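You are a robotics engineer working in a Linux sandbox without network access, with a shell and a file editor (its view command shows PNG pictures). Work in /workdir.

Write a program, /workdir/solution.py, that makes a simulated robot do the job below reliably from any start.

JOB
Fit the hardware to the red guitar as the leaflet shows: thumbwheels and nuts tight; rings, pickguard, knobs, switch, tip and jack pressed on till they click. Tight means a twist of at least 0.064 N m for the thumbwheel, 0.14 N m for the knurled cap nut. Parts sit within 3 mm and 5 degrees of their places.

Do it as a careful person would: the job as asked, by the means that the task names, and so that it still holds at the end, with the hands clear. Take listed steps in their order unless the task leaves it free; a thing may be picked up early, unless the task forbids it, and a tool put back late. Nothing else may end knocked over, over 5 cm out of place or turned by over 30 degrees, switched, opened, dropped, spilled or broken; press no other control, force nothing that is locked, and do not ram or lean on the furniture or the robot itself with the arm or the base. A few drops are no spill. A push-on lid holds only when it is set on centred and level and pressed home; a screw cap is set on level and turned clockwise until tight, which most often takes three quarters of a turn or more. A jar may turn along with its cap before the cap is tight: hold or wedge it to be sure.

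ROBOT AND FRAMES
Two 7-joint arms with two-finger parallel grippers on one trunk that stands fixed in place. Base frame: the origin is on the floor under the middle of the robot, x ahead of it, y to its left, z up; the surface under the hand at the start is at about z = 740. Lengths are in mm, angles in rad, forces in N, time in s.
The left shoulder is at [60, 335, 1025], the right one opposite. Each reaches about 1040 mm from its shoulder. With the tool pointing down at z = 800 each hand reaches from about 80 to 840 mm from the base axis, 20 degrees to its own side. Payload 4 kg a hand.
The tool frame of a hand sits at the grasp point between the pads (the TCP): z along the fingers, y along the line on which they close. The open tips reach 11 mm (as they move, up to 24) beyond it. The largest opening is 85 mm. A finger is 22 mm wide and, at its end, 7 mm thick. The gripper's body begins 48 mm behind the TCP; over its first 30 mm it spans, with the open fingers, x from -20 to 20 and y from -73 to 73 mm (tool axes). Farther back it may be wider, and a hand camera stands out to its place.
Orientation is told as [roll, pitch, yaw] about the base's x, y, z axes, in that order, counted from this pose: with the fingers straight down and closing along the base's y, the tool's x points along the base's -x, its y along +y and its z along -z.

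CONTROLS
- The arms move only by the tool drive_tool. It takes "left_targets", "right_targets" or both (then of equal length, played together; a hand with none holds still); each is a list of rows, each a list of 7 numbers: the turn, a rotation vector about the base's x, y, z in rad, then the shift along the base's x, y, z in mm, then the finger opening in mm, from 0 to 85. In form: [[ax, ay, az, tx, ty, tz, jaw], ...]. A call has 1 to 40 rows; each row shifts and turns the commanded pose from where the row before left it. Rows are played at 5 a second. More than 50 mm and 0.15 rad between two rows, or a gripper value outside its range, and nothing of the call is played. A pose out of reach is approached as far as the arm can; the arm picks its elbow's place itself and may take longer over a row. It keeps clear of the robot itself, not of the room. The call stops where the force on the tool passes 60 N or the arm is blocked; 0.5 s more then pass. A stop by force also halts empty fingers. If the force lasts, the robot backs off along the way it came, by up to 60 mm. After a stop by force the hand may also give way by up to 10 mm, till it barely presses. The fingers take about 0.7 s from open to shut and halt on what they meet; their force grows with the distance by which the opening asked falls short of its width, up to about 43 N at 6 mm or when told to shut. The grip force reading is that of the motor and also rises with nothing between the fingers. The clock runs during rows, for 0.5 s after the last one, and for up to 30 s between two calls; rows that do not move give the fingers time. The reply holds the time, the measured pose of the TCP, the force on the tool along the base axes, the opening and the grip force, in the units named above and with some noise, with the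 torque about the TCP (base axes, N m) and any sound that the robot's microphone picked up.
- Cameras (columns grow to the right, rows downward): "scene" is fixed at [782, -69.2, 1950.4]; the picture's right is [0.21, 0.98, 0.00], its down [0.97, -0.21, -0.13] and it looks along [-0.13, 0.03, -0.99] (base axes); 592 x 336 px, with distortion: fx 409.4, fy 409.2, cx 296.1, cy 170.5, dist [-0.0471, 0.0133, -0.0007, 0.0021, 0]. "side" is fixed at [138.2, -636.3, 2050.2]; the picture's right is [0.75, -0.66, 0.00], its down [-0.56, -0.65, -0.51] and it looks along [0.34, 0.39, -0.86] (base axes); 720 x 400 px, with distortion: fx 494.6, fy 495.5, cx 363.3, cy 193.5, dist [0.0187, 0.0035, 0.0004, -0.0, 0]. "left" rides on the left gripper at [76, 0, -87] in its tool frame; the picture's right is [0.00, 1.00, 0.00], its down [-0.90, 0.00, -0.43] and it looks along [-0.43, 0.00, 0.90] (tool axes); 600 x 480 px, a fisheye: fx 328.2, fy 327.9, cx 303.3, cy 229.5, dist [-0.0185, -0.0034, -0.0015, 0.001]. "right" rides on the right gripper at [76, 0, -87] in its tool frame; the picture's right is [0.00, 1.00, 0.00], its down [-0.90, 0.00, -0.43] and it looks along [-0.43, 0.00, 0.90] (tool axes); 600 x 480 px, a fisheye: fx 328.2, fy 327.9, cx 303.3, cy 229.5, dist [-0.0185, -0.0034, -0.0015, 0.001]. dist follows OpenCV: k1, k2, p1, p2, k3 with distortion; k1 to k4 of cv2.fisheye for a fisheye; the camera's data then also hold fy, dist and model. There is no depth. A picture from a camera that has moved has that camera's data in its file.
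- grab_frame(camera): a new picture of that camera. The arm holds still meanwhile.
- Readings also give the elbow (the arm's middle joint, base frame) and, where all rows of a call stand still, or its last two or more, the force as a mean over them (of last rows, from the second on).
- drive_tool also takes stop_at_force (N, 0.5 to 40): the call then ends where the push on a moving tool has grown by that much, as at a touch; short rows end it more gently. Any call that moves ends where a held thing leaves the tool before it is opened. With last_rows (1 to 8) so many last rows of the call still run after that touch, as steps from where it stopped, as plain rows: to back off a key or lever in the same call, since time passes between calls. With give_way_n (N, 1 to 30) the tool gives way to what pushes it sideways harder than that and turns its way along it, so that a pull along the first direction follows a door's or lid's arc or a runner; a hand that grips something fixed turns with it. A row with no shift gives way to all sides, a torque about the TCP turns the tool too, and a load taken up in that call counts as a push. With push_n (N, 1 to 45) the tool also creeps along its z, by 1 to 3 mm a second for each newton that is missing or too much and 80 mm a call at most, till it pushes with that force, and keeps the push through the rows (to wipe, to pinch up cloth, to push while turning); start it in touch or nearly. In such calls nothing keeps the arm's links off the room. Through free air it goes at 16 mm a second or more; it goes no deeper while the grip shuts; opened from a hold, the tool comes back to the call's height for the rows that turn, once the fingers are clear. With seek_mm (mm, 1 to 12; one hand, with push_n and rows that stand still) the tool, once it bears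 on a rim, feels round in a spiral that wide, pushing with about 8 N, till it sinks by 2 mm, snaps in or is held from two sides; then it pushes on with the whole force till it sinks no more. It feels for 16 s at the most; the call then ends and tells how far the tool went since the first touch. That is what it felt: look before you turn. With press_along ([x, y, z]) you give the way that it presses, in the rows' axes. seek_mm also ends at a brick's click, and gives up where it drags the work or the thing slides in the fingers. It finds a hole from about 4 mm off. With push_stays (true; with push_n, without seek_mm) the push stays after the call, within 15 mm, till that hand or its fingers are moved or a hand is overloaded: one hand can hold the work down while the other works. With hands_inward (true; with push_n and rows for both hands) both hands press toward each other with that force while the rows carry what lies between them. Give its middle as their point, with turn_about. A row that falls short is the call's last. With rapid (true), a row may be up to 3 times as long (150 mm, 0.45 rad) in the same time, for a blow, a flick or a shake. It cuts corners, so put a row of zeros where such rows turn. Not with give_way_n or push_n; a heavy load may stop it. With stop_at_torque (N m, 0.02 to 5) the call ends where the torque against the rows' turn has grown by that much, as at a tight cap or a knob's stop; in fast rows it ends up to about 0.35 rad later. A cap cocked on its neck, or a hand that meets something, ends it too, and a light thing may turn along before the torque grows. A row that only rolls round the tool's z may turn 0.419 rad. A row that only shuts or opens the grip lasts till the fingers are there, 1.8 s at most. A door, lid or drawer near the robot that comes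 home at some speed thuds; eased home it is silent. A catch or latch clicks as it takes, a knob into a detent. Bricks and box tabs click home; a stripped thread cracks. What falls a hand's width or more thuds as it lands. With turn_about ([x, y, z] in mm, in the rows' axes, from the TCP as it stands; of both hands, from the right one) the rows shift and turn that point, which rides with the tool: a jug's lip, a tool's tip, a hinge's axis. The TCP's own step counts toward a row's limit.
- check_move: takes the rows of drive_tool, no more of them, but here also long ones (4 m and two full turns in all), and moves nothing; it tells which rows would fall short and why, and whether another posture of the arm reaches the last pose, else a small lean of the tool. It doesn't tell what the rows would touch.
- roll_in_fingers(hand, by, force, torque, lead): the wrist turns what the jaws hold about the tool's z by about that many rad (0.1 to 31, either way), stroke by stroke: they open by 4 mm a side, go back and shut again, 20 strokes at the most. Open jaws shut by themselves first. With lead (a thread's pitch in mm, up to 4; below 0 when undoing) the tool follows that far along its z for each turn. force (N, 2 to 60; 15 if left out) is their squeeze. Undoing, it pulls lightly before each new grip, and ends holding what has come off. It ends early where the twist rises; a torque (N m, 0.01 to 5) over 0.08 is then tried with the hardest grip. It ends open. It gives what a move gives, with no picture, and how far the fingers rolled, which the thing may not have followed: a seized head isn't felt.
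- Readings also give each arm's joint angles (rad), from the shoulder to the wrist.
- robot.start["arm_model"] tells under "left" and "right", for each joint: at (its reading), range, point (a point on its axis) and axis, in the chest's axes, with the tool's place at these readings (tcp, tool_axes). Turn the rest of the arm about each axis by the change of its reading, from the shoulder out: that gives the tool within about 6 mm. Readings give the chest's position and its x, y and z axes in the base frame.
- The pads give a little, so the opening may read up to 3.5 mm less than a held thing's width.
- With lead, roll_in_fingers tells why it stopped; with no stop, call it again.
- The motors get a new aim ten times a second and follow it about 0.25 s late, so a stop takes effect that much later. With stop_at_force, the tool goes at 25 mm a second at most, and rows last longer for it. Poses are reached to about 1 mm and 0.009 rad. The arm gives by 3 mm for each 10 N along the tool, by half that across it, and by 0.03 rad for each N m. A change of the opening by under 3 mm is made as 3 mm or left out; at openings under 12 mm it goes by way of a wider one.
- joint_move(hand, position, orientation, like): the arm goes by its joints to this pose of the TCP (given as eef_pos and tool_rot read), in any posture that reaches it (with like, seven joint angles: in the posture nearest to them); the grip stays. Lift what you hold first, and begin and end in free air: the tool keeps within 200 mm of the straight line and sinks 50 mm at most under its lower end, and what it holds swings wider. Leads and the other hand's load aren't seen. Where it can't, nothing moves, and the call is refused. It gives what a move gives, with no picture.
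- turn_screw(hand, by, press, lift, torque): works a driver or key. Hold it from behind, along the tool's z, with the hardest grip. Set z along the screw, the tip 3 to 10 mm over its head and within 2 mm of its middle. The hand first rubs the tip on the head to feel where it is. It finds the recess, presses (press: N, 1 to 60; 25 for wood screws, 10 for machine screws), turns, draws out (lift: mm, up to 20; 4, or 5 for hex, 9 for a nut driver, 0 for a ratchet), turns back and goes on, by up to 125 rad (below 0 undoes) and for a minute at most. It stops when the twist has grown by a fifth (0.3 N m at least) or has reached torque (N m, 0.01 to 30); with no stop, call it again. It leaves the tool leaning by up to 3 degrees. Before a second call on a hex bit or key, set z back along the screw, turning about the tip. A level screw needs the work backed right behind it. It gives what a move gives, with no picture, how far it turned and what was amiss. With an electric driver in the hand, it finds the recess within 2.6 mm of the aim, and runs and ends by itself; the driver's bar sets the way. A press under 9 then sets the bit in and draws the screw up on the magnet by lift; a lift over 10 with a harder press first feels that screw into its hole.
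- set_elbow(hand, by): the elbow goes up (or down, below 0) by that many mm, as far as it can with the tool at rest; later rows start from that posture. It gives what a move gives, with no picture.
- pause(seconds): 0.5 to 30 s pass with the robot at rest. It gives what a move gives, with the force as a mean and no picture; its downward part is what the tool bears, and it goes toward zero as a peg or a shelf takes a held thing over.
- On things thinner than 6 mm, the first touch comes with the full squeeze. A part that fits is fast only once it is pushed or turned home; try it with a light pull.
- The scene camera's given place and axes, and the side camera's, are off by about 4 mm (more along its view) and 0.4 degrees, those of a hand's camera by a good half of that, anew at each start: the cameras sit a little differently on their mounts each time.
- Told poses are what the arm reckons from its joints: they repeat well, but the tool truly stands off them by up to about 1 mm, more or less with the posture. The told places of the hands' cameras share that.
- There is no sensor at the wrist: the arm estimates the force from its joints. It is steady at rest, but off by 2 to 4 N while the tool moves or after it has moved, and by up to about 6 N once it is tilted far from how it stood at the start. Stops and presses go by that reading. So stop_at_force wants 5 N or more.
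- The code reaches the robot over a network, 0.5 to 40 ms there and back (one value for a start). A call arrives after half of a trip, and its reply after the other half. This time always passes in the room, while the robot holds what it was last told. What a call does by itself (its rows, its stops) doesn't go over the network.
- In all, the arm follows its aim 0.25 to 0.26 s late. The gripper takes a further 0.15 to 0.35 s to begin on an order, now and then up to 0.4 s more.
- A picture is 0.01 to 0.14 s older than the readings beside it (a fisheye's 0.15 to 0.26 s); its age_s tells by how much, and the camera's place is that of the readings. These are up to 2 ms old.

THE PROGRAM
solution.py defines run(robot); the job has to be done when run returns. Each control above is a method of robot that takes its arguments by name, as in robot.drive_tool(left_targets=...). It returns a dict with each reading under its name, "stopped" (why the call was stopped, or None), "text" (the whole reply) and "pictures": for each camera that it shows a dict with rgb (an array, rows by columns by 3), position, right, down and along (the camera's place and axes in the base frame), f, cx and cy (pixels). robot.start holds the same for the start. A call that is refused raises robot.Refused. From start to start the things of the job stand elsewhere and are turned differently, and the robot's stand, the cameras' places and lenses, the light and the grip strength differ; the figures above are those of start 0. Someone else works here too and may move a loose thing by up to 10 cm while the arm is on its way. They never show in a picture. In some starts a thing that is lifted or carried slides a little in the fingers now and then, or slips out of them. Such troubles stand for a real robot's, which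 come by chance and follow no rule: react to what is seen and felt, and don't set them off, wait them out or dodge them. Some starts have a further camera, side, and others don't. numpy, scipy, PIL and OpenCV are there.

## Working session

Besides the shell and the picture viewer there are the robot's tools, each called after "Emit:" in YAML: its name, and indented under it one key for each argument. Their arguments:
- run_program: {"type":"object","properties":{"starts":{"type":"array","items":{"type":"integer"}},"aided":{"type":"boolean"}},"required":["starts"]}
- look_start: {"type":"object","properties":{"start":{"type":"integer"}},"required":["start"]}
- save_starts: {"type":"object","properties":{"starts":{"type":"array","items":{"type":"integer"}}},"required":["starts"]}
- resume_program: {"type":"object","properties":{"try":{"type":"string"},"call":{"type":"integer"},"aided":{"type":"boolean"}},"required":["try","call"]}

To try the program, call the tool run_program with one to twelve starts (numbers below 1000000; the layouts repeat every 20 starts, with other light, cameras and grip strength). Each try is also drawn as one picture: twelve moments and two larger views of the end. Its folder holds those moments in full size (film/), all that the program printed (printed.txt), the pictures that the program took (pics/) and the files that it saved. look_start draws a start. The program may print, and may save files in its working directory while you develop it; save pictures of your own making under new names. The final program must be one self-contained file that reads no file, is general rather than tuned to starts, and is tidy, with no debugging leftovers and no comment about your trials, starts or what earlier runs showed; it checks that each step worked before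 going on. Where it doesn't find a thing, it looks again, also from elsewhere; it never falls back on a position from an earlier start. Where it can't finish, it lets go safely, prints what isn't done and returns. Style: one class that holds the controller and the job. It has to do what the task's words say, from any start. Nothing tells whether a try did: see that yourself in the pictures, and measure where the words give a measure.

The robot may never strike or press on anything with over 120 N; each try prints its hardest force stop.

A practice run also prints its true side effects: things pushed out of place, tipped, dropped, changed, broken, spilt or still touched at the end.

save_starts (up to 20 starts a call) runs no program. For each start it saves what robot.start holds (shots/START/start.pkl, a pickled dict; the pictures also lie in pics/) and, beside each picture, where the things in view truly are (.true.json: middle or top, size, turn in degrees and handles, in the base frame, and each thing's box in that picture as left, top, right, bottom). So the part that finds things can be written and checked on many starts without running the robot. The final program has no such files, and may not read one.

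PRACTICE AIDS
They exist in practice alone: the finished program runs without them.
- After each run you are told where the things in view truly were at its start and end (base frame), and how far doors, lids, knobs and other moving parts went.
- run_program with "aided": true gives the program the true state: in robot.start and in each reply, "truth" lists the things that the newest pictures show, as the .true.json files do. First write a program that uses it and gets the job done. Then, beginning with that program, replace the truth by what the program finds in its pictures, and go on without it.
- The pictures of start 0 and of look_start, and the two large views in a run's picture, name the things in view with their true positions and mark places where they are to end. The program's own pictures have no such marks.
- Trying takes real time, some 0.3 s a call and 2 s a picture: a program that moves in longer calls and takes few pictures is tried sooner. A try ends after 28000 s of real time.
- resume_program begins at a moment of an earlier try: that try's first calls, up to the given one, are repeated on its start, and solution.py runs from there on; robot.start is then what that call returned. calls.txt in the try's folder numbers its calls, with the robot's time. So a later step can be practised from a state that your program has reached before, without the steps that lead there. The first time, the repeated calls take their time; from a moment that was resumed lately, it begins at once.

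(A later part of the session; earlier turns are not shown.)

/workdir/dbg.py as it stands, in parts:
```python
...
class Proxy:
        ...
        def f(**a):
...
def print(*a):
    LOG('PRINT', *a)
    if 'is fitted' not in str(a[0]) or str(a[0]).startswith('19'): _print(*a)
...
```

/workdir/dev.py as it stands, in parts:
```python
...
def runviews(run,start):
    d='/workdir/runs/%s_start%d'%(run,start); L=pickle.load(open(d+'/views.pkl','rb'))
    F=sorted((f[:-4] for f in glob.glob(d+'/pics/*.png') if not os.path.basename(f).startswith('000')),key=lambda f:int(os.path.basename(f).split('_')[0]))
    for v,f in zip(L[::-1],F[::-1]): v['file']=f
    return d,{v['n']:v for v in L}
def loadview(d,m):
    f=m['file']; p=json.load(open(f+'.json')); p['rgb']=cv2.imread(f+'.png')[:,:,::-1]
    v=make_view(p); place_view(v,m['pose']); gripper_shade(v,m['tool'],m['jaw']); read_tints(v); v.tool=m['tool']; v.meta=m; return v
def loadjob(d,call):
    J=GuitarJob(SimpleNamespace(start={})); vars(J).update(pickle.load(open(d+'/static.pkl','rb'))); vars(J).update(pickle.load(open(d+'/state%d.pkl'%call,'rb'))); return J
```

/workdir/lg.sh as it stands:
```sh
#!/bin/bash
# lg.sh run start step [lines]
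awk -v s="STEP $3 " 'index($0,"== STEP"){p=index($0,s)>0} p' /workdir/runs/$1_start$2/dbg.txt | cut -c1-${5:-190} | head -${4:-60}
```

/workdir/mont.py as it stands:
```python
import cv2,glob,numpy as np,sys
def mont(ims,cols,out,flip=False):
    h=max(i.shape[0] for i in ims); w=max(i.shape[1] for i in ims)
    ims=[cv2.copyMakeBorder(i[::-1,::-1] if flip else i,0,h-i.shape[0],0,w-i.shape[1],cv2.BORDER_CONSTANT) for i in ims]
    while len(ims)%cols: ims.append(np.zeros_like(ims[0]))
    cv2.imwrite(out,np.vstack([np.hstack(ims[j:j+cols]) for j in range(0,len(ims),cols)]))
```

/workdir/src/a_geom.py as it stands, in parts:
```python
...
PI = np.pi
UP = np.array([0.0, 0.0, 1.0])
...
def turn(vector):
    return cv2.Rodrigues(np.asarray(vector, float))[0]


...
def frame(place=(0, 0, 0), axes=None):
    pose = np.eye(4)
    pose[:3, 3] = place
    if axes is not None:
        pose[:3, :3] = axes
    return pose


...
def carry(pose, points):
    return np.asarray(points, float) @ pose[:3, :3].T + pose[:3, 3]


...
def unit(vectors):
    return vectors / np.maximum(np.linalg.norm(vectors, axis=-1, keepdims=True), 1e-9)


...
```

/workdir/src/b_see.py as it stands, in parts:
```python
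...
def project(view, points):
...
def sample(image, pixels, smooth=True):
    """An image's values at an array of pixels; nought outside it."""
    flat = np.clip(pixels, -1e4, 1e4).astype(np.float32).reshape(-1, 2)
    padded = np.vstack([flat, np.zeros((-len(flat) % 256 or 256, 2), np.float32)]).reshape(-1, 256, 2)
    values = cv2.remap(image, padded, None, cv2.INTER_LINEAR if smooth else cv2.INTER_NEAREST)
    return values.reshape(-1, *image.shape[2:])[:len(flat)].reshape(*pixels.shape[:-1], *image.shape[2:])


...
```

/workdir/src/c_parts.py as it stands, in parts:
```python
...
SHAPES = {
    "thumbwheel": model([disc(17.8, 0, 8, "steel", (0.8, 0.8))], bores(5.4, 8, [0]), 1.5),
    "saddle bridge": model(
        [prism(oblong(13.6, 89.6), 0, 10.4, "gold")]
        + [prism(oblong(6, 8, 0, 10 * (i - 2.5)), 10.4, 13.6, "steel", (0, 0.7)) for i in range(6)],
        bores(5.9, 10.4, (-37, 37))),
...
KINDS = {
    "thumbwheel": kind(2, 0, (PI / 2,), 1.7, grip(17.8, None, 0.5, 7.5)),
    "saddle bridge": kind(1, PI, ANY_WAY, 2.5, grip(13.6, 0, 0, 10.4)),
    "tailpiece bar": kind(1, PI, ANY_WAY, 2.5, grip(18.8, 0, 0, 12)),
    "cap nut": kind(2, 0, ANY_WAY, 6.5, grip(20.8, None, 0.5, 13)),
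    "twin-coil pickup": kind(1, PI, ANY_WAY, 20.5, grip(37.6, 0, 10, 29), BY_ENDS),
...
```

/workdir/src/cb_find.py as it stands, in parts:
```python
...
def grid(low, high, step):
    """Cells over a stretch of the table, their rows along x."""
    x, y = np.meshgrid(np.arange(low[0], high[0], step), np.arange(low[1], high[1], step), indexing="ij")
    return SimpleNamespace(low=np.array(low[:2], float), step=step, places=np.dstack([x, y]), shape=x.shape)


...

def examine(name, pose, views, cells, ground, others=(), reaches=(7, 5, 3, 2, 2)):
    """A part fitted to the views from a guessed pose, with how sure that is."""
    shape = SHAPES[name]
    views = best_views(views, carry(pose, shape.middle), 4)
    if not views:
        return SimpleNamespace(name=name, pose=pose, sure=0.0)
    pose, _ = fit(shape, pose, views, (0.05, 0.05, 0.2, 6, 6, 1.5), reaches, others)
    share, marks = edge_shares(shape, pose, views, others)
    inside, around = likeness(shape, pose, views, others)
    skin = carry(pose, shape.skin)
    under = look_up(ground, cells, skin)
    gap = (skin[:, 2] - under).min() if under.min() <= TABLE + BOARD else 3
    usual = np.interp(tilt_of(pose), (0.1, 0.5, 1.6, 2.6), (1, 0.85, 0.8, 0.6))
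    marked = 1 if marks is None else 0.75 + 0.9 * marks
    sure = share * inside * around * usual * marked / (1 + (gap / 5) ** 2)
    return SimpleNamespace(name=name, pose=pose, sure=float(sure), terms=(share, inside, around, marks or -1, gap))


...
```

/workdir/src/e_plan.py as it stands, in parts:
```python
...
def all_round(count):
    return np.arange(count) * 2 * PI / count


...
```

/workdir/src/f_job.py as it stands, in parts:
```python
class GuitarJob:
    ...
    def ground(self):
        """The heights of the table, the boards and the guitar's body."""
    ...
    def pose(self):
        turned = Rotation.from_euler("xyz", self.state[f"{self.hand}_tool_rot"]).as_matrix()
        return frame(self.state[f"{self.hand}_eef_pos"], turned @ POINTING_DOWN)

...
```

View /workdir/v/a.png

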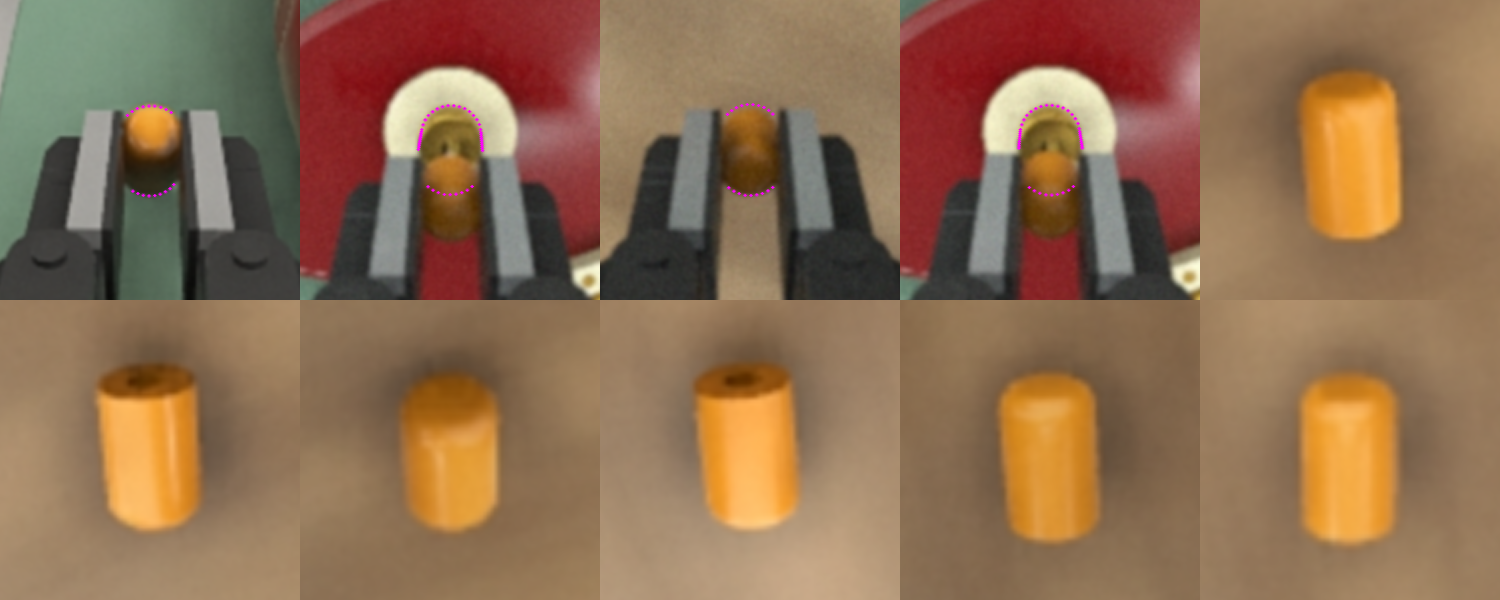

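```bash
cd /workdir && ./lg.sh 022 22 5 22; ./lg.sh 022 22 6 22 | grep -B6 -A9 slipped;  ./lg.sh 022 23 5 40 | grep -B5 -A7 slipped;  ./lg.sh 022 23 6 40 | grep -B5 -A7 slipped; ./lg.sh 022 23 7 16; ./lg.sh 022 24 17 16
```

```text
220 550 == STEP 5 cap nut cpu 24.27
228 563  inspect cap nut [515.3 -422.8 746.5] y-4 t1 s0.55 -> cap nut [514.4 -422.2 747.0] y-0 t0 s0.40 [5.7 7.7 9.1 -10.0 -0.7] ['cap n t180 y60 0.18']
228 563  pick right pitch 0.00 cost 0.04 open 34.80 to seat
235 573    width 20.50 held [-0.4 0.0 31.5]
236 573    stopped stopped in row 4 (right hand): the held thing left the tool; the commanded pose is now the measured one
236 574 PRINT The cap nut: it slipped out of the fingers
245 588  inspect cap nut [721.8 -222.5 753.4] y1 t0 s0.42 -> cap nut [719.9 -222.1 755.0] y-2 t0 s0.43 [6.8 7.9 8.1 -10.0 0.2] ['cap n t179 y104 0.19']
245 588  pick right pitch 0.00 cost 0.16 open 34.80 to seat
252 598    width 20.80 held [-0.2 0.0 31.1]
257 603    load slid 0.31 0.68 [0.1 -0.3 0.1] [-0.2 -0.0 -0.0]
257 603    guitar 0.65 [-0.1 -0.2 -0.2]
259 604    load slid 0.38 0.60 [0.2 -0.3 0.1] [-0.2 -0.1 -0.0]
259 604    guitar 0.65 [-0.0 0.2 -0.1]
262 609    push 6  [115.4 40.7 17.8] [-3.8, 0.4, 5.4]
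264 610    rolled 15.71 6 by 25.00 [115.6 40.5 47.3] [-1.3, -1.3, 0.1]
266 673    rolled 15.71 6 by 25.00 [115.0 41.4 43.7] [-0.2, -0.7, 0.2]
268 746    stopped the twist at the wrist rose to the torque asked for
268 746    rolled 6.51 5 by 10.90 [115.7 41.4 42.2] [-0.3, -0.3, -0.4]
270 795    stopped the twist at the wrist rose to the torque asked for
270 795    rolled 0.04 2 by 6.00 [115.6 41.1 43.6] [0.4, 0.5, 0.0]
273 810    guitar 0.65 [0.5 -0.1 0.2]
273 810    confirm 0.51 [-0.2 -0.3 0.1] 0.00
160 429 == STEP 5 cap nut cpu 23.18
168 441  inspect cap nut [770.6 -317.7 754.2] y-1 t1 s0.42 -> cap nut [771.3 -316.9 755.0] y2 t0 s0.32 [5.4 7.4 8.1 -10.0 5.0] ['cap n t179 y105 0.15']
168 441  pick right pitch -15.00 cost 0.83 open 34.80 to [705.2 -313.6 748.2]
175 452    width 20.60 held [-7.8 0.0 24.9]
178 454    stopped stopped in row 1 (right hand): the held thing left the tool; the commanded pose is now the measured one
178 455 PRINT The cap nut: it slipped out of the fingers
187 469  inspect cap nut [711.9 -384.4 751.4] y-0 t27 s0.36 -> cap nut [712.0 -384.1 751.4] y4 t31 s0.36 [6.5 8.1 8.2 -10.0 -6.2] ['cap n t152 y-175 0.16']
187 469  pick right pitch -15.00 cost 1.21 open 34.80 to [665.2 -433.6 740.0]
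194 478    width 20.60 held [1.9 -0.0 28.0]
199 483    load slid 0.71 0.76 [-0.6 0.2 0.2] [-0.0 0.7 0.0]
202 489    set down cap nut [665.8 -434.8 747.0] y15 t0 s2.00
211 505  inspect cap nut [665.8 -434.8 747.0] y15 t0 s2.00 -> cap nut [665.8 -435.3 747.0] y17 t0 s0.47 [6.5 7.7 9.2 -10.0 -2.2] ['cap n t180 y27 0.22']
211 505  pick right pitch 0.00 cost 0.18 open 34.80 to seat
304 1002 == STEP 7 covered pickup cpu 29.24
310 1018  inspect covered pickup [741.2 524.6 759.2] y99 t17 s0.59 -> covered pickup [741.2 525.1 760.1] y99 t17 s0.40 [4.6 7.6 8.3 8.1 2.0] ['cover t164 y97 0.19']
310 1018  pick left pitch -7.50 cost 1.21 open 60.61 to [705.2 446.4 748.0]
318 1031 PRINT The covered pickup: the fingers did not close on it
325 1042  inspect covered pickup [741.2 525.1 760.1] y99 t17 s0.40 -> covered pickup [741.5 527.2 755.1] y98 t0 s0.14 [5.1 7.4 8.2 8.2 -74.3] ['cover t109 y95 0.11']
325 1042  pick left pitch -0.00 cost 0.42 open 51.60 to seat
331 1052    width 38.10 held [0.3 -0.0 44.0]
336 1058    load slid 0.25 0.66 [-0.0 -0.0 0.3] [-0.0 0.0 0.0]
336 1058    guitar 0.61 [-0.2 0.0 0.0]
338 1060    load slid 0.27 0.69 [-0.0 0.0 0.3] [-0.0 -0.0 0.1]
338 1060    guitar 0.62 [-0.2 0.3 0.1]
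341 1066    push 6  [-89.3 0.3 -17.3] [-2.9, 0.0, 5.9]
346 1072    guitar 0.62 [0.1 -0.2 0.0]
346 1072    confirm 0.73 [-0.5 0.3 -0.1] 0.01
346 1072 PRINT 7 of 19: the covered pickup is fitted
620 1525 == STEP 17 jack cpu 38.50
628 1538  inspect jack [700.4 -306.6 762.8] y-4 t1 s0.65 -> jack [701.2 -306.6 761.7] y-2 t0 s0.58 [5.6 8.0 8.1 9.2 -1.1] ['jack t70 y18 0.03']
628 1538  pick right pitch -0.00 cost 0.05 open 30.80 to seat
634 1548    width 16.50 held [-0.2 0.0 44.1]
637 1550    stopped stopped in row 4 (right hand): the held thing left the tool; the commanded pose is now the measured one
637 1552 PRINT The jack: it slipped out of the fingers
637 1552  search jack 0 [633.8 -229.3 748.0]
644 1563    new jack [669.2 -267.6 761.6] y4 t0 s0.67
651 1576  inspect jack [669.2 -267.6 761.6] y4 t0 s0.67 -> jack [669.1 -267.5 761.7] y7 t0 s0.52 [5.2 7.9 7.9 9.3 -2.0] ['jack t132 y-35 0.03']
651 1576  pick right pitch -0.00 cost 0.01 open 30.80 to seat
657 1586    width 15.90 held [0.3 0.0 45.2]
662 1590    load slid 0.70 0.52 [-0.7 0.0 -0.1] [-0.2 -0.8 -0.0]
662 1590    guitar 0.55 [1.0 -0.4 0.8]
664 1591    load slid 0.83 0.54 [-0.8 0.1 -0.1] [-0.3 -1.1 -0.0]
664 1591    guitar 0.56 [-0.3 0.3 0.5]
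667 1597    push 6  [169.7 -40.8 -15.6] [-0.7, 0.4, 4.9]
```

```bash
cd /workdir && (./lg.sh 022 27 10 40; ./lg.sh 022 27 11 40) | grep -B5 -A7 slipped; ./lg.sh 022 27 12 26; ./lg.sh 022 29 18 26; for s in 20 21 22 23 24 25 26 27 28 29 30 34; do awk -v s=$s '/== STEP/{st=$5} / pick /{seat=($NF=="seat")} /load slid/{if(st<19 && $5>1.3) print s,st,seat,$0}' runs/022_start$s/dbg.txt; done | cut -c1-110
```

```text
399 1211 == STEP 10 pickup ring cpu 33.00
403 1220  inspect pickup ring [663.0 435.6 751.5] y94 t2 s0.54 -> pickup ring [661.8 435.7 751.8] y94 t0 s0.67 [7.3 8.4 7.5 7.9 0.8] ['picku t180 y5 0.27']
403 1220  pick left pitch -0.00 cost 0.32 open 61 to seat
409 1229    width 46.80 held [-0.2 -0.0 23.4]
410 1229    stopped stopped in row 4 (left hand): the held thing left the tool; the commanded pose is now the measured one
411 1233 PRINT The pickup ring: it slipped out of the fingers
417 1244  inspect pickup ring [631.4 639.6 743.7] y15 t1 s0.51 -> pickup ring [631.1 639.4 743.8] y15 t0 s0.69 [7.9 8.6 7.2 7.2 -2.0] ['picku t180 y-55 0.29']
417 1244  pick left pitch 0.00 cost 0.36 open 61 to seat
423 1256    width 46.80 held [0.7 -0.0 24.0]
428 1262    load slid 0.36 0.64 [-0.3 -0.1 0.1] [0.5 0.0 -0.1]
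428 1262    guitar 0.64 [0.3 -0.7 0.1]
430 1263    load slid 0.31 0.67 [-0.3 -0.1 0.0] [0.2 -0.0 -0.1]
430 1263    guitar 0.62 [-0.3 0.1 0.0]
474 1334 == STEP 12 pickguard cpu 36.22
482 1343  inspect pickguard [871.1 427.0 748.0] y120 t2 s0.32 -> pickguard [870.5 426.9 745.8] y120 t0 s0.43 [7.1 9.7 6.5 2.6 10.1] ['pickg t1 y-59 0.15']
482 1343  pick left pitch -45.00 cost 1.83 open 69.68 to [695.3 454.7 748.0]
490 1355 PRINT The pickguard: the fingers did not close on it
499 1367  inspect pickguard [870.5 426.9 745.8] y120 t0 s0.43 -> pickguard [870.9 426.9 745.8] y121 t0 s0.47 [7.9 9.8 6.2 2.6 -1.7] ['pickg t1 y-58 0.16']
499 1367  pick left pitch 37.50 cost 1.75 open 69.68 to [679.2 456.2 748.0]
507 1381 PRINT The pickguard: the fingers did not close on it
516 1393  inspect pickguard [870.9 426.9 745.8] y121 t0 s0.47 -> pickguard [871.3 426.8 745.8] y121 t0 s0.44 [7.8 9.8 6.0 2.4 -1.8] ['pickg t2 y-58 0.16']
516 1393  pick left pitch -45.00 cost 1.80 open 69.68 to [695.3 454.7 748.0]
524 1404 PRINT The pickguard: the fingers did not close on it
533 1418  inspect pickguard [871.3 426.8 745.8] y121 t0 s0.44 -> pickguard [871.5 427.2 745.8] y123 t0 s0.49 [7.8 9.8 6.4 3.0 -8.6] ['pickg t1 y-57 0.16']
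533 1418  pick left pitch -30.00 cost 1.86 open 76.28 to [677.3 455.2 748.0]
541 1431 PRINT The pickguard: the fingers did not close on it
550 1442  inspect pickguard [871.5 427.2 745.8] y123 t0 s0.49 -> pickguard [875.4 423.4 745.8] y134 t0 s0.47 [8.0 9.8 6.0 2.9 5.3] ['pickg t0 y-46 0.15']
550 1442  pick left pitch -37.50 cost 1.75 open 57.60 to [697.3 455.2 748.0]
557 1452    width 50.00 held [-9.6 7.8 22.9]
562 1458    load slid 0.74 0.81 [-0.4 0.1 -0.6] [0.0 0.4 -0.2]
566 1465    set down pickguard [694.1 462.1 753.8] y-150 t0 s2.00
572 1476  inspect pickguard [694.1 462.1 753.8] y-150 t0 s2.00 -> pickguard [694.3 462.6 753.8] y-150 t0 s0.76 [7.9 9.7 6.4 8.8 3.4] ['pickg t0 y30 0.16']
572 1476  pick left pitch -0.00 cost 0.22 open 63.60 to seat
578 1486    width 50.00 held [-0.0 7.8 27.1]
583 1491    load slid 0.58 0.78 [-0.1 0.1 -0.5] [-0.3 -0.2 -0.1]
583 1491    guitar 0.51 [0.8 -0.7 0.6]
585 1492    load slid 0.52 0.78 [-0.2 0.1 -0.5] [-0.2 -0.2 -0.1]
585 1492    guitar 0.51 [-0.2 0.1 0.0]
588 1497    push 6  [-72.5 -77.2 1.6] [1.0, 5.0, 5.5]
592 1484 == STEP 18 switch cpu 37.26
599 1494  inspect switch [690.6 -280.7 752.7] y-2 t127 s0.22 -> switch [690.9 -280.1 753.2] y23 t127 s0.26 [5.9 8.1 8.3 -10.0 -6.2] ['switc t5 y1 0.09']
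599 1494  pick right pitch 7.61 cost 1.37 open 50.14 to [582.1 -306.0 757.3]
606 1510    width 33.70 held [-15.4 -0.0 12.3]
611 1516    load slid 0.56 0.35 [0.1 -0.1 -0.5] [-0.8 -1.3 -1.1]
614 1522    set down switch [584.8 -288.0 764.9] y89 t67 s2.00
620 1533  inspect switch [584.8 -288.0 764.9] y89 t67 s2.00 -> switch [584.5 -287.8 764.9] y94 t67 s0.30 [6.1 7.6 8.0 -10.0 -5.0] ['switc t66 y-91 0.03']
620 1533  pick right pitch 30.00 cost 0.75 open 47.90 to [584.6 -308.2 748.0]
626 1546    width 33.70 held [-10.6 0.0 32.8]
631 1551    load slid 0.64 0.59 [0.5 -0.1 0.4] [-0.1 1.5 -0.1]
634 1557    set down switch [585.3 -308.5 771.6] y90 t0 s2.00
642 1571  inspect switch [585.3 -308.5 771.6] y90 t0 s2.00 -> switch [585.6 -307.1 767.5] y92 t0 s0.47 [7.1 8.1 8.3 -10.0 -8.1] []
642 1571  pick right pitch -11.46 cost 0.98 open 29.60 to seat
647 1579    width 15.60 held [-4.5 0.0 46.0]
650 1581    stopped stopped in row 10 (right hand): the held thing left the tool; the commanded pose is now the measured one
650 1584 PRINT The switch: it slipped out of the fingers
650 1584  search switch 0 [605.7 168.3 748.0]
659 1611    new switch [611.8 164.0 796.2] y-1 t29 s0.23
663 1619  inspect switch [611.8 164.0 796.2] y-1 t29 s0.23 -> switch [611.6 163.8 796.2] y12 t29 s0.22 [6.7 6.6 7.9 -10.0 30.0] ['switc t12 y6 0.07']
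663 1619  pick left pitch 15.00 cost 0.51 open 47.90 to [604.6 351.8 748.0]
669 1631    width 34.00 held [-3.5 0.0 36.8]
674 1637    load slid 1.51 0.56 [1.2 -0.2 0.6] [0.7 -0.6 0.2]
677 1643    set down switch [605.4 351.4 767.5] y15 t0 s2.00
683 1653  inspect switch [605.4 351.4 767.5] y15 t0 s2.00 -> switch [605.7 351.9 767.5] y15 t0 s0.42 [7.1 7.4 8.3 -10.0 -8.4] []
683 1653  pick left pitch 0.00 cost 0.00 open 29.60 to seat
688 1662    width 15.60 held [0.4 0.0 45.0]
20 6 0 238 730    load slid 1.75 0.52 [-1.0 -0.3 1.4] [0.7 -2.2 0.3]
21 9 0 335 1108    load slid 4.70 0.65 [1.5 -0.0 4.5] [-0.1 -2.2 0.1]
21 12 0 438 1266    load slid 3.31 0.59 [0.2 -2.1 -2.6] [11.8 -0.1 -0.4]
22 4 0 190 503    load slid 8.78 0.54 [5.1 -0.7 6.2] [3.2 -5.2 1.7]
24 12 0 464 1284    load slid 2.35 0.63 [0.3 -2.2 0.7] [10.5 -0.5 0.8]
27 7 0 322 1089    load slid 1.34 0.56 [-0.2 1.3 0.2] [-5.3 0.5 0.5]
29 18 0 674 1637    load slid 1.51 0.56 [1.2 -0.2 0.6] [0.7 -0.6 0.2]
```

```bash
cd /workdir && python - <<'EOF'
p='/workdir/src/cb_find.py'; s=open(p).read()
def rep(a,b,cnt=1):
    global s
    assert a in s, a
    s=s.replace(a,b,cnt)
rep('''def examine(name''','''def bore_contrast(name, pose, views):
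    """How much darker than all around it a picture is where a round part's underside has its bore; None if unseen."""
    contrasts = []
    bore = next((mark for mark in SHAPES[name].marks if mark.paint == "bore" and mark.low < 0), None)
    for view in views if bore and not KINDS[name].repeats else ():
        if unit(view.pose[:3, 3] - pose[:3, 3]) @ pose[:3, 2] < -0.3:
            rim = np.pad(bore.outline, ((0, 0), (0, 1)))
            pixels = project(view, carry(pose, np.vstack([0.35 * rim, 1.55 * rim])))
            if sample(view.clear, pixels, False).all():
                light = sample(view.image, pixels + grid((-2, -2), (2.1, 2.1), 1).places.reshape(-1, 1, 2)).sum(2) + 20
                inner, outer = np.split(light, 2, axis=1)
                contrasts.append(np.log(np.sort(outer, axis=1)[:, 1] / inner.mean(1)).max())
    return max(contrasts, default=None)


def examine(name''')
open(p,'w').write(s)
EOF
cat > q2.py <<'EOF'
from dev import *
import re,sys
ims=[]
for s in (20,21,22,23,24,25,26,27,28,29,30,34):
    d,V=runviews('022',s); J=loadjob(d,max(int(f.split('state')[-1][:-4]) for f in glob.glob(d+'/state*'))); J.fitted=[]; g=J.ground(); out=[]; seen={}
    for l in open(d+'/dbg.txt'):
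        m=re.match(r'(\d+) \d+  inspect .* -> (switch tip|cap nut|control knob) \[(.*?)\] y(-?\d+) t(\d+)',l)
        if not m: continue
        n,name,c,t=int(m[1]),m[2],np.array(m[3].split(),float),int(m[5]); sh=SHAPES[name]
        key=(name,t>45); seen[key]=seen.get(key,0)+1
        if seen[key]>(3 if t>45 else 1): continue
        vs=[loadview(d,V[k]) for k in sorted(k for k in V if k<=n)[-2:]]
        if t>45:
            R=[examine(name,frame(c,turn((0,0,y))@turn((0,np.radians(t),0)))@frame(-sh.middle),vs,J.cells,g) for y in all_round(12)]
            b=max(R,key=lambda r:r.sure); f=examine(name,frame(c,turn(PI*UP))@frame(-c)@b.pose,vs,J.cells,g)
        else:
            b=examine(name,frame(c)@frame(-sh.middle),vs,J.cells,g); f=examine(name,frame(c,turn((PI,0,0)))@frame(-sh.middle),vs,J.cells,g)
        k=[bore_contrast(name,r.pose,vs) for r in (b,f)]
        out.append('%s t%d %.2f/%.2f c%s/%s'%(name.split()[-1],t,b.sure,f.sure,*['%.2f'%x if x is not None else '-' for x in k]))
    print(s,' | '.join(out))
EOF
python q2.py
```

```text
20 nut t0 0.34/0.16 c-/-0.01 | knob t0 0.57/0.12 c-/-0.03 | tip t90 0.27/0.21 c0.36/-0.05 | tip t90 0.26/0.26 c0.25/-0.01 | tip t0 0.33/0.11 c-/0.01
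21 nut t0 0.40/0.18 c-/-0.02 | knob t0 0.53/0.11 c-/-0.01 | tip t90 0.26/0.20 c0.35/-0.03 | tip t0 0.27/0.09 c-/-0.01
22 nut t0 0.39/0.18 c-/-0.04 | knob t0 0.44/0.09 c-/-0.02 | tip t90 0.20/0.20 c0.15/-0.05 | tip t0 0.26/0.10 c-/0.00
23 nut t0 0.32/0.15 c-/-0.07 | knob t0 0.63/0.12 c-/-0.02 | tip t90 0.23/0.13 c-/0.01 | tip t0 0.31/0.11 c-/-0.03
24 nut t0 0.28/0.12 c-/-0.03 | knob t0 0.49/0.10 c-/-0.12 | tip t90 0.19/0.17 c0.29/-0.04 | tip t90 0.20/0.14 c0.36/-0.07 | tip t0 0.29/0.10 c-/-0.03
25 nut t0 0.47/0.22 c-/-0.02 | knob t0 0.63/0.12 c-/-0.02 | tip t90 0.42/0.28 c0.59/- | tip t90 0.25/0.18 c0.29/-0.01 | tip t0 0.33/0.11 c-/-0.03
26 nut t0 0.42/0.19 c-/-0.02 | knob t0 0.54/0.11 c-/-0.02 | tip t90 0.40/0.27 c0.71/- | tip t90 0.27/0.26 c0.62/-0.04 | tip t0 0.37/0.13 c-/0.00
27 nut t0 0.34/0.15 c-/-0.01 | nut t90 0.34/0.18 c0.95/-0.07 | knob t0 0.56/0.11 c-/-0.04 | tip t90 0.27/0.26 c0.43/-0.02 | tip t0 0.35/0.11 c-/-0.02
28 nut t0 0.44/0.19 c-/-0.01 | knob t0 0.58/0.11 c-/-0.03 | tip t90 0.36/0.26 c-/0.07 | tip t0 0.40/0.15 c-/0.02
29 nut t0 0.37/0.18 c-/-0.04 | knob t0 0.60/0.11 c-/-0.01 | tip t90 0.30/0.27 c0.44/0.02 | tip t0 0.43/0.17 c-/-0.03
30 nut t0 0.46/0.21 c-/-0.03 | knob t0 0.59/0.11 c-/-0.02 | tip t90 0.33/0.23 c0.32/-0.03 | tip t0 0.37/0.13 c-/-0.01
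34 nut t0 0.40/0.18 c-/-0.03 | knob t0 0.62/0.12 c-/-0.03 | tip t90 0.39/0.24 c0.34/- | tip t90 0.29/0.22 c0.26/-0.01 | tip t0 0.24/0.08 c-/-0.05
```

```bash
cd /workdir && ls -la && cat build.sh && wc -l src/*.py
```

```text
total 280
drwxr-xr-x  8 agent agent  4096 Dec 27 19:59 .
drwxr-xr-x 22 root  root   4096 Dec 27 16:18 ..
-rw-r--r--  1 agent agent  3054 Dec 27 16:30 base.py
-rwxr-xr-x  1 agent agent   405 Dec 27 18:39 build.sh
-rw-r--r--  1 agent agent  3172 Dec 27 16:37 cal1.py
-rw-r--r--  1 agent agent  5329 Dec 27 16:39 cal2.py
-rw-r--r--  1 agent agent  1085 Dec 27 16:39 cal3.py
-rw-r--r--  1 agent agent   587 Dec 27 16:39 cal4.py
-rw-r--r--  1 agent agent   985 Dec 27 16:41 cal5.py
-rw-r--r--  1 agent agent   773 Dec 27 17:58 cal6.py
-rw-r--r--  1 agent agent  1777 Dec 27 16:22 cam.py
-rw-r--r--  1 agent agent   457 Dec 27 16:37 corr13.pkl
-rw-r--r--  1 agent agent  5257 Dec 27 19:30 dbg.py
-rw-r--r--  1 agent agent  2333 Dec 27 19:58 dev.py
-rwxr-xr-x  1 agent agent   174 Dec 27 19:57 lg.sh
-rw-r--r--  1 agent agent   405 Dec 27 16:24 mont.py
-rw-r--r--  1 agent agent   726 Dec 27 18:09 o1.py
-rw-r--r--  1 agent agent  1056 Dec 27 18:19 o10.py
-rw-r--r--  1 agent agent  1130 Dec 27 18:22 o11.py
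-rw-r--r--  1 agent agent   663 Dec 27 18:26 o12.py
-rw-r--r--  1 agent agent  2468 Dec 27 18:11 o2.py
-rw-r--r--  1 agent agent   552 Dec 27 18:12 o3.py
-rw-r--r--  1 agent agent   543 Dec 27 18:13 o4.py
-rw-r--r--  1 agent agent  1058 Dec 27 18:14 o5.py
-rw-r--r--  1 agent agent   402 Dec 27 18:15 o6.py
-rw-r--r--  1 agent agent  1727 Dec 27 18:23 o7.py
-rw-r--r--  1 agent agent   796 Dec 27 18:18 o8.py
-rw-r--r--  1 agent agent   838 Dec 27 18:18 o9.py
-rw-r--r--  1 agent agent  1941 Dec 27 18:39 p1.py
drwxr-xr-x  2 agent agent  4096 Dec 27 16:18 pics
-rw-r--r--  1 agent agent   614 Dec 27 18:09 prep.py
-rw-r--r--  1 agent agent   544 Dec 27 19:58 q1.py
-rw-r--r--  1 agent agent  1304 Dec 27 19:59 q2.py
drwxr-xr-x 53 agent agent  4096 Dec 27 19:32 runs
drwxr-xr-x 22 agent agent  4096 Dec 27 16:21 shots
-rw-r--r--  1 agent agent 98318 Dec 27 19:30 solution.py
drwxr-xr-x  2 agent agent  4096 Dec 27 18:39 src
drwxr-xr-x  3 agent agent  4096 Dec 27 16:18 start0
-rw-r--r--  1 agent agent  1856 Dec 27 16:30 t1.py
-rw-r--r--  1 agent agent  7232 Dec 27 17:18 t2.py
-rw-r--r--  1 agent agent  1190 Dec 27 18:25 t3.py
drwxr-xr-x  2 agent agent  4096 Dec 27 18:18 v
#!/bin/bash
# ./build.sh      -> final solution.py ; ./build.sh dbg [extra.py] -> with debug wrapper
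cd /workdir
cat src/a_geom.py src/b_see.py src/c_parts.py src/ca_tint.py src/cb_find.py src/d_arm.py src/e_plan.py src/f_job.py > solution.py
if [ "$1" = dbg ]; then cat dbg.py $2 >> solution.py; fi
python -m pyflakes solution.py 2>/dev/null; python -c "import ast;ast.parse(open('solution.py').read())"
  210 src/a_geom.py
  140 src/b_see.py
  235 src/c_parts.py
   64 src/ca_tint.py
  324 src/cb_find.py
   56 src/d_arm.py
  298 src/e_plan.py
  522 src/f_job.py
 1849 total
```

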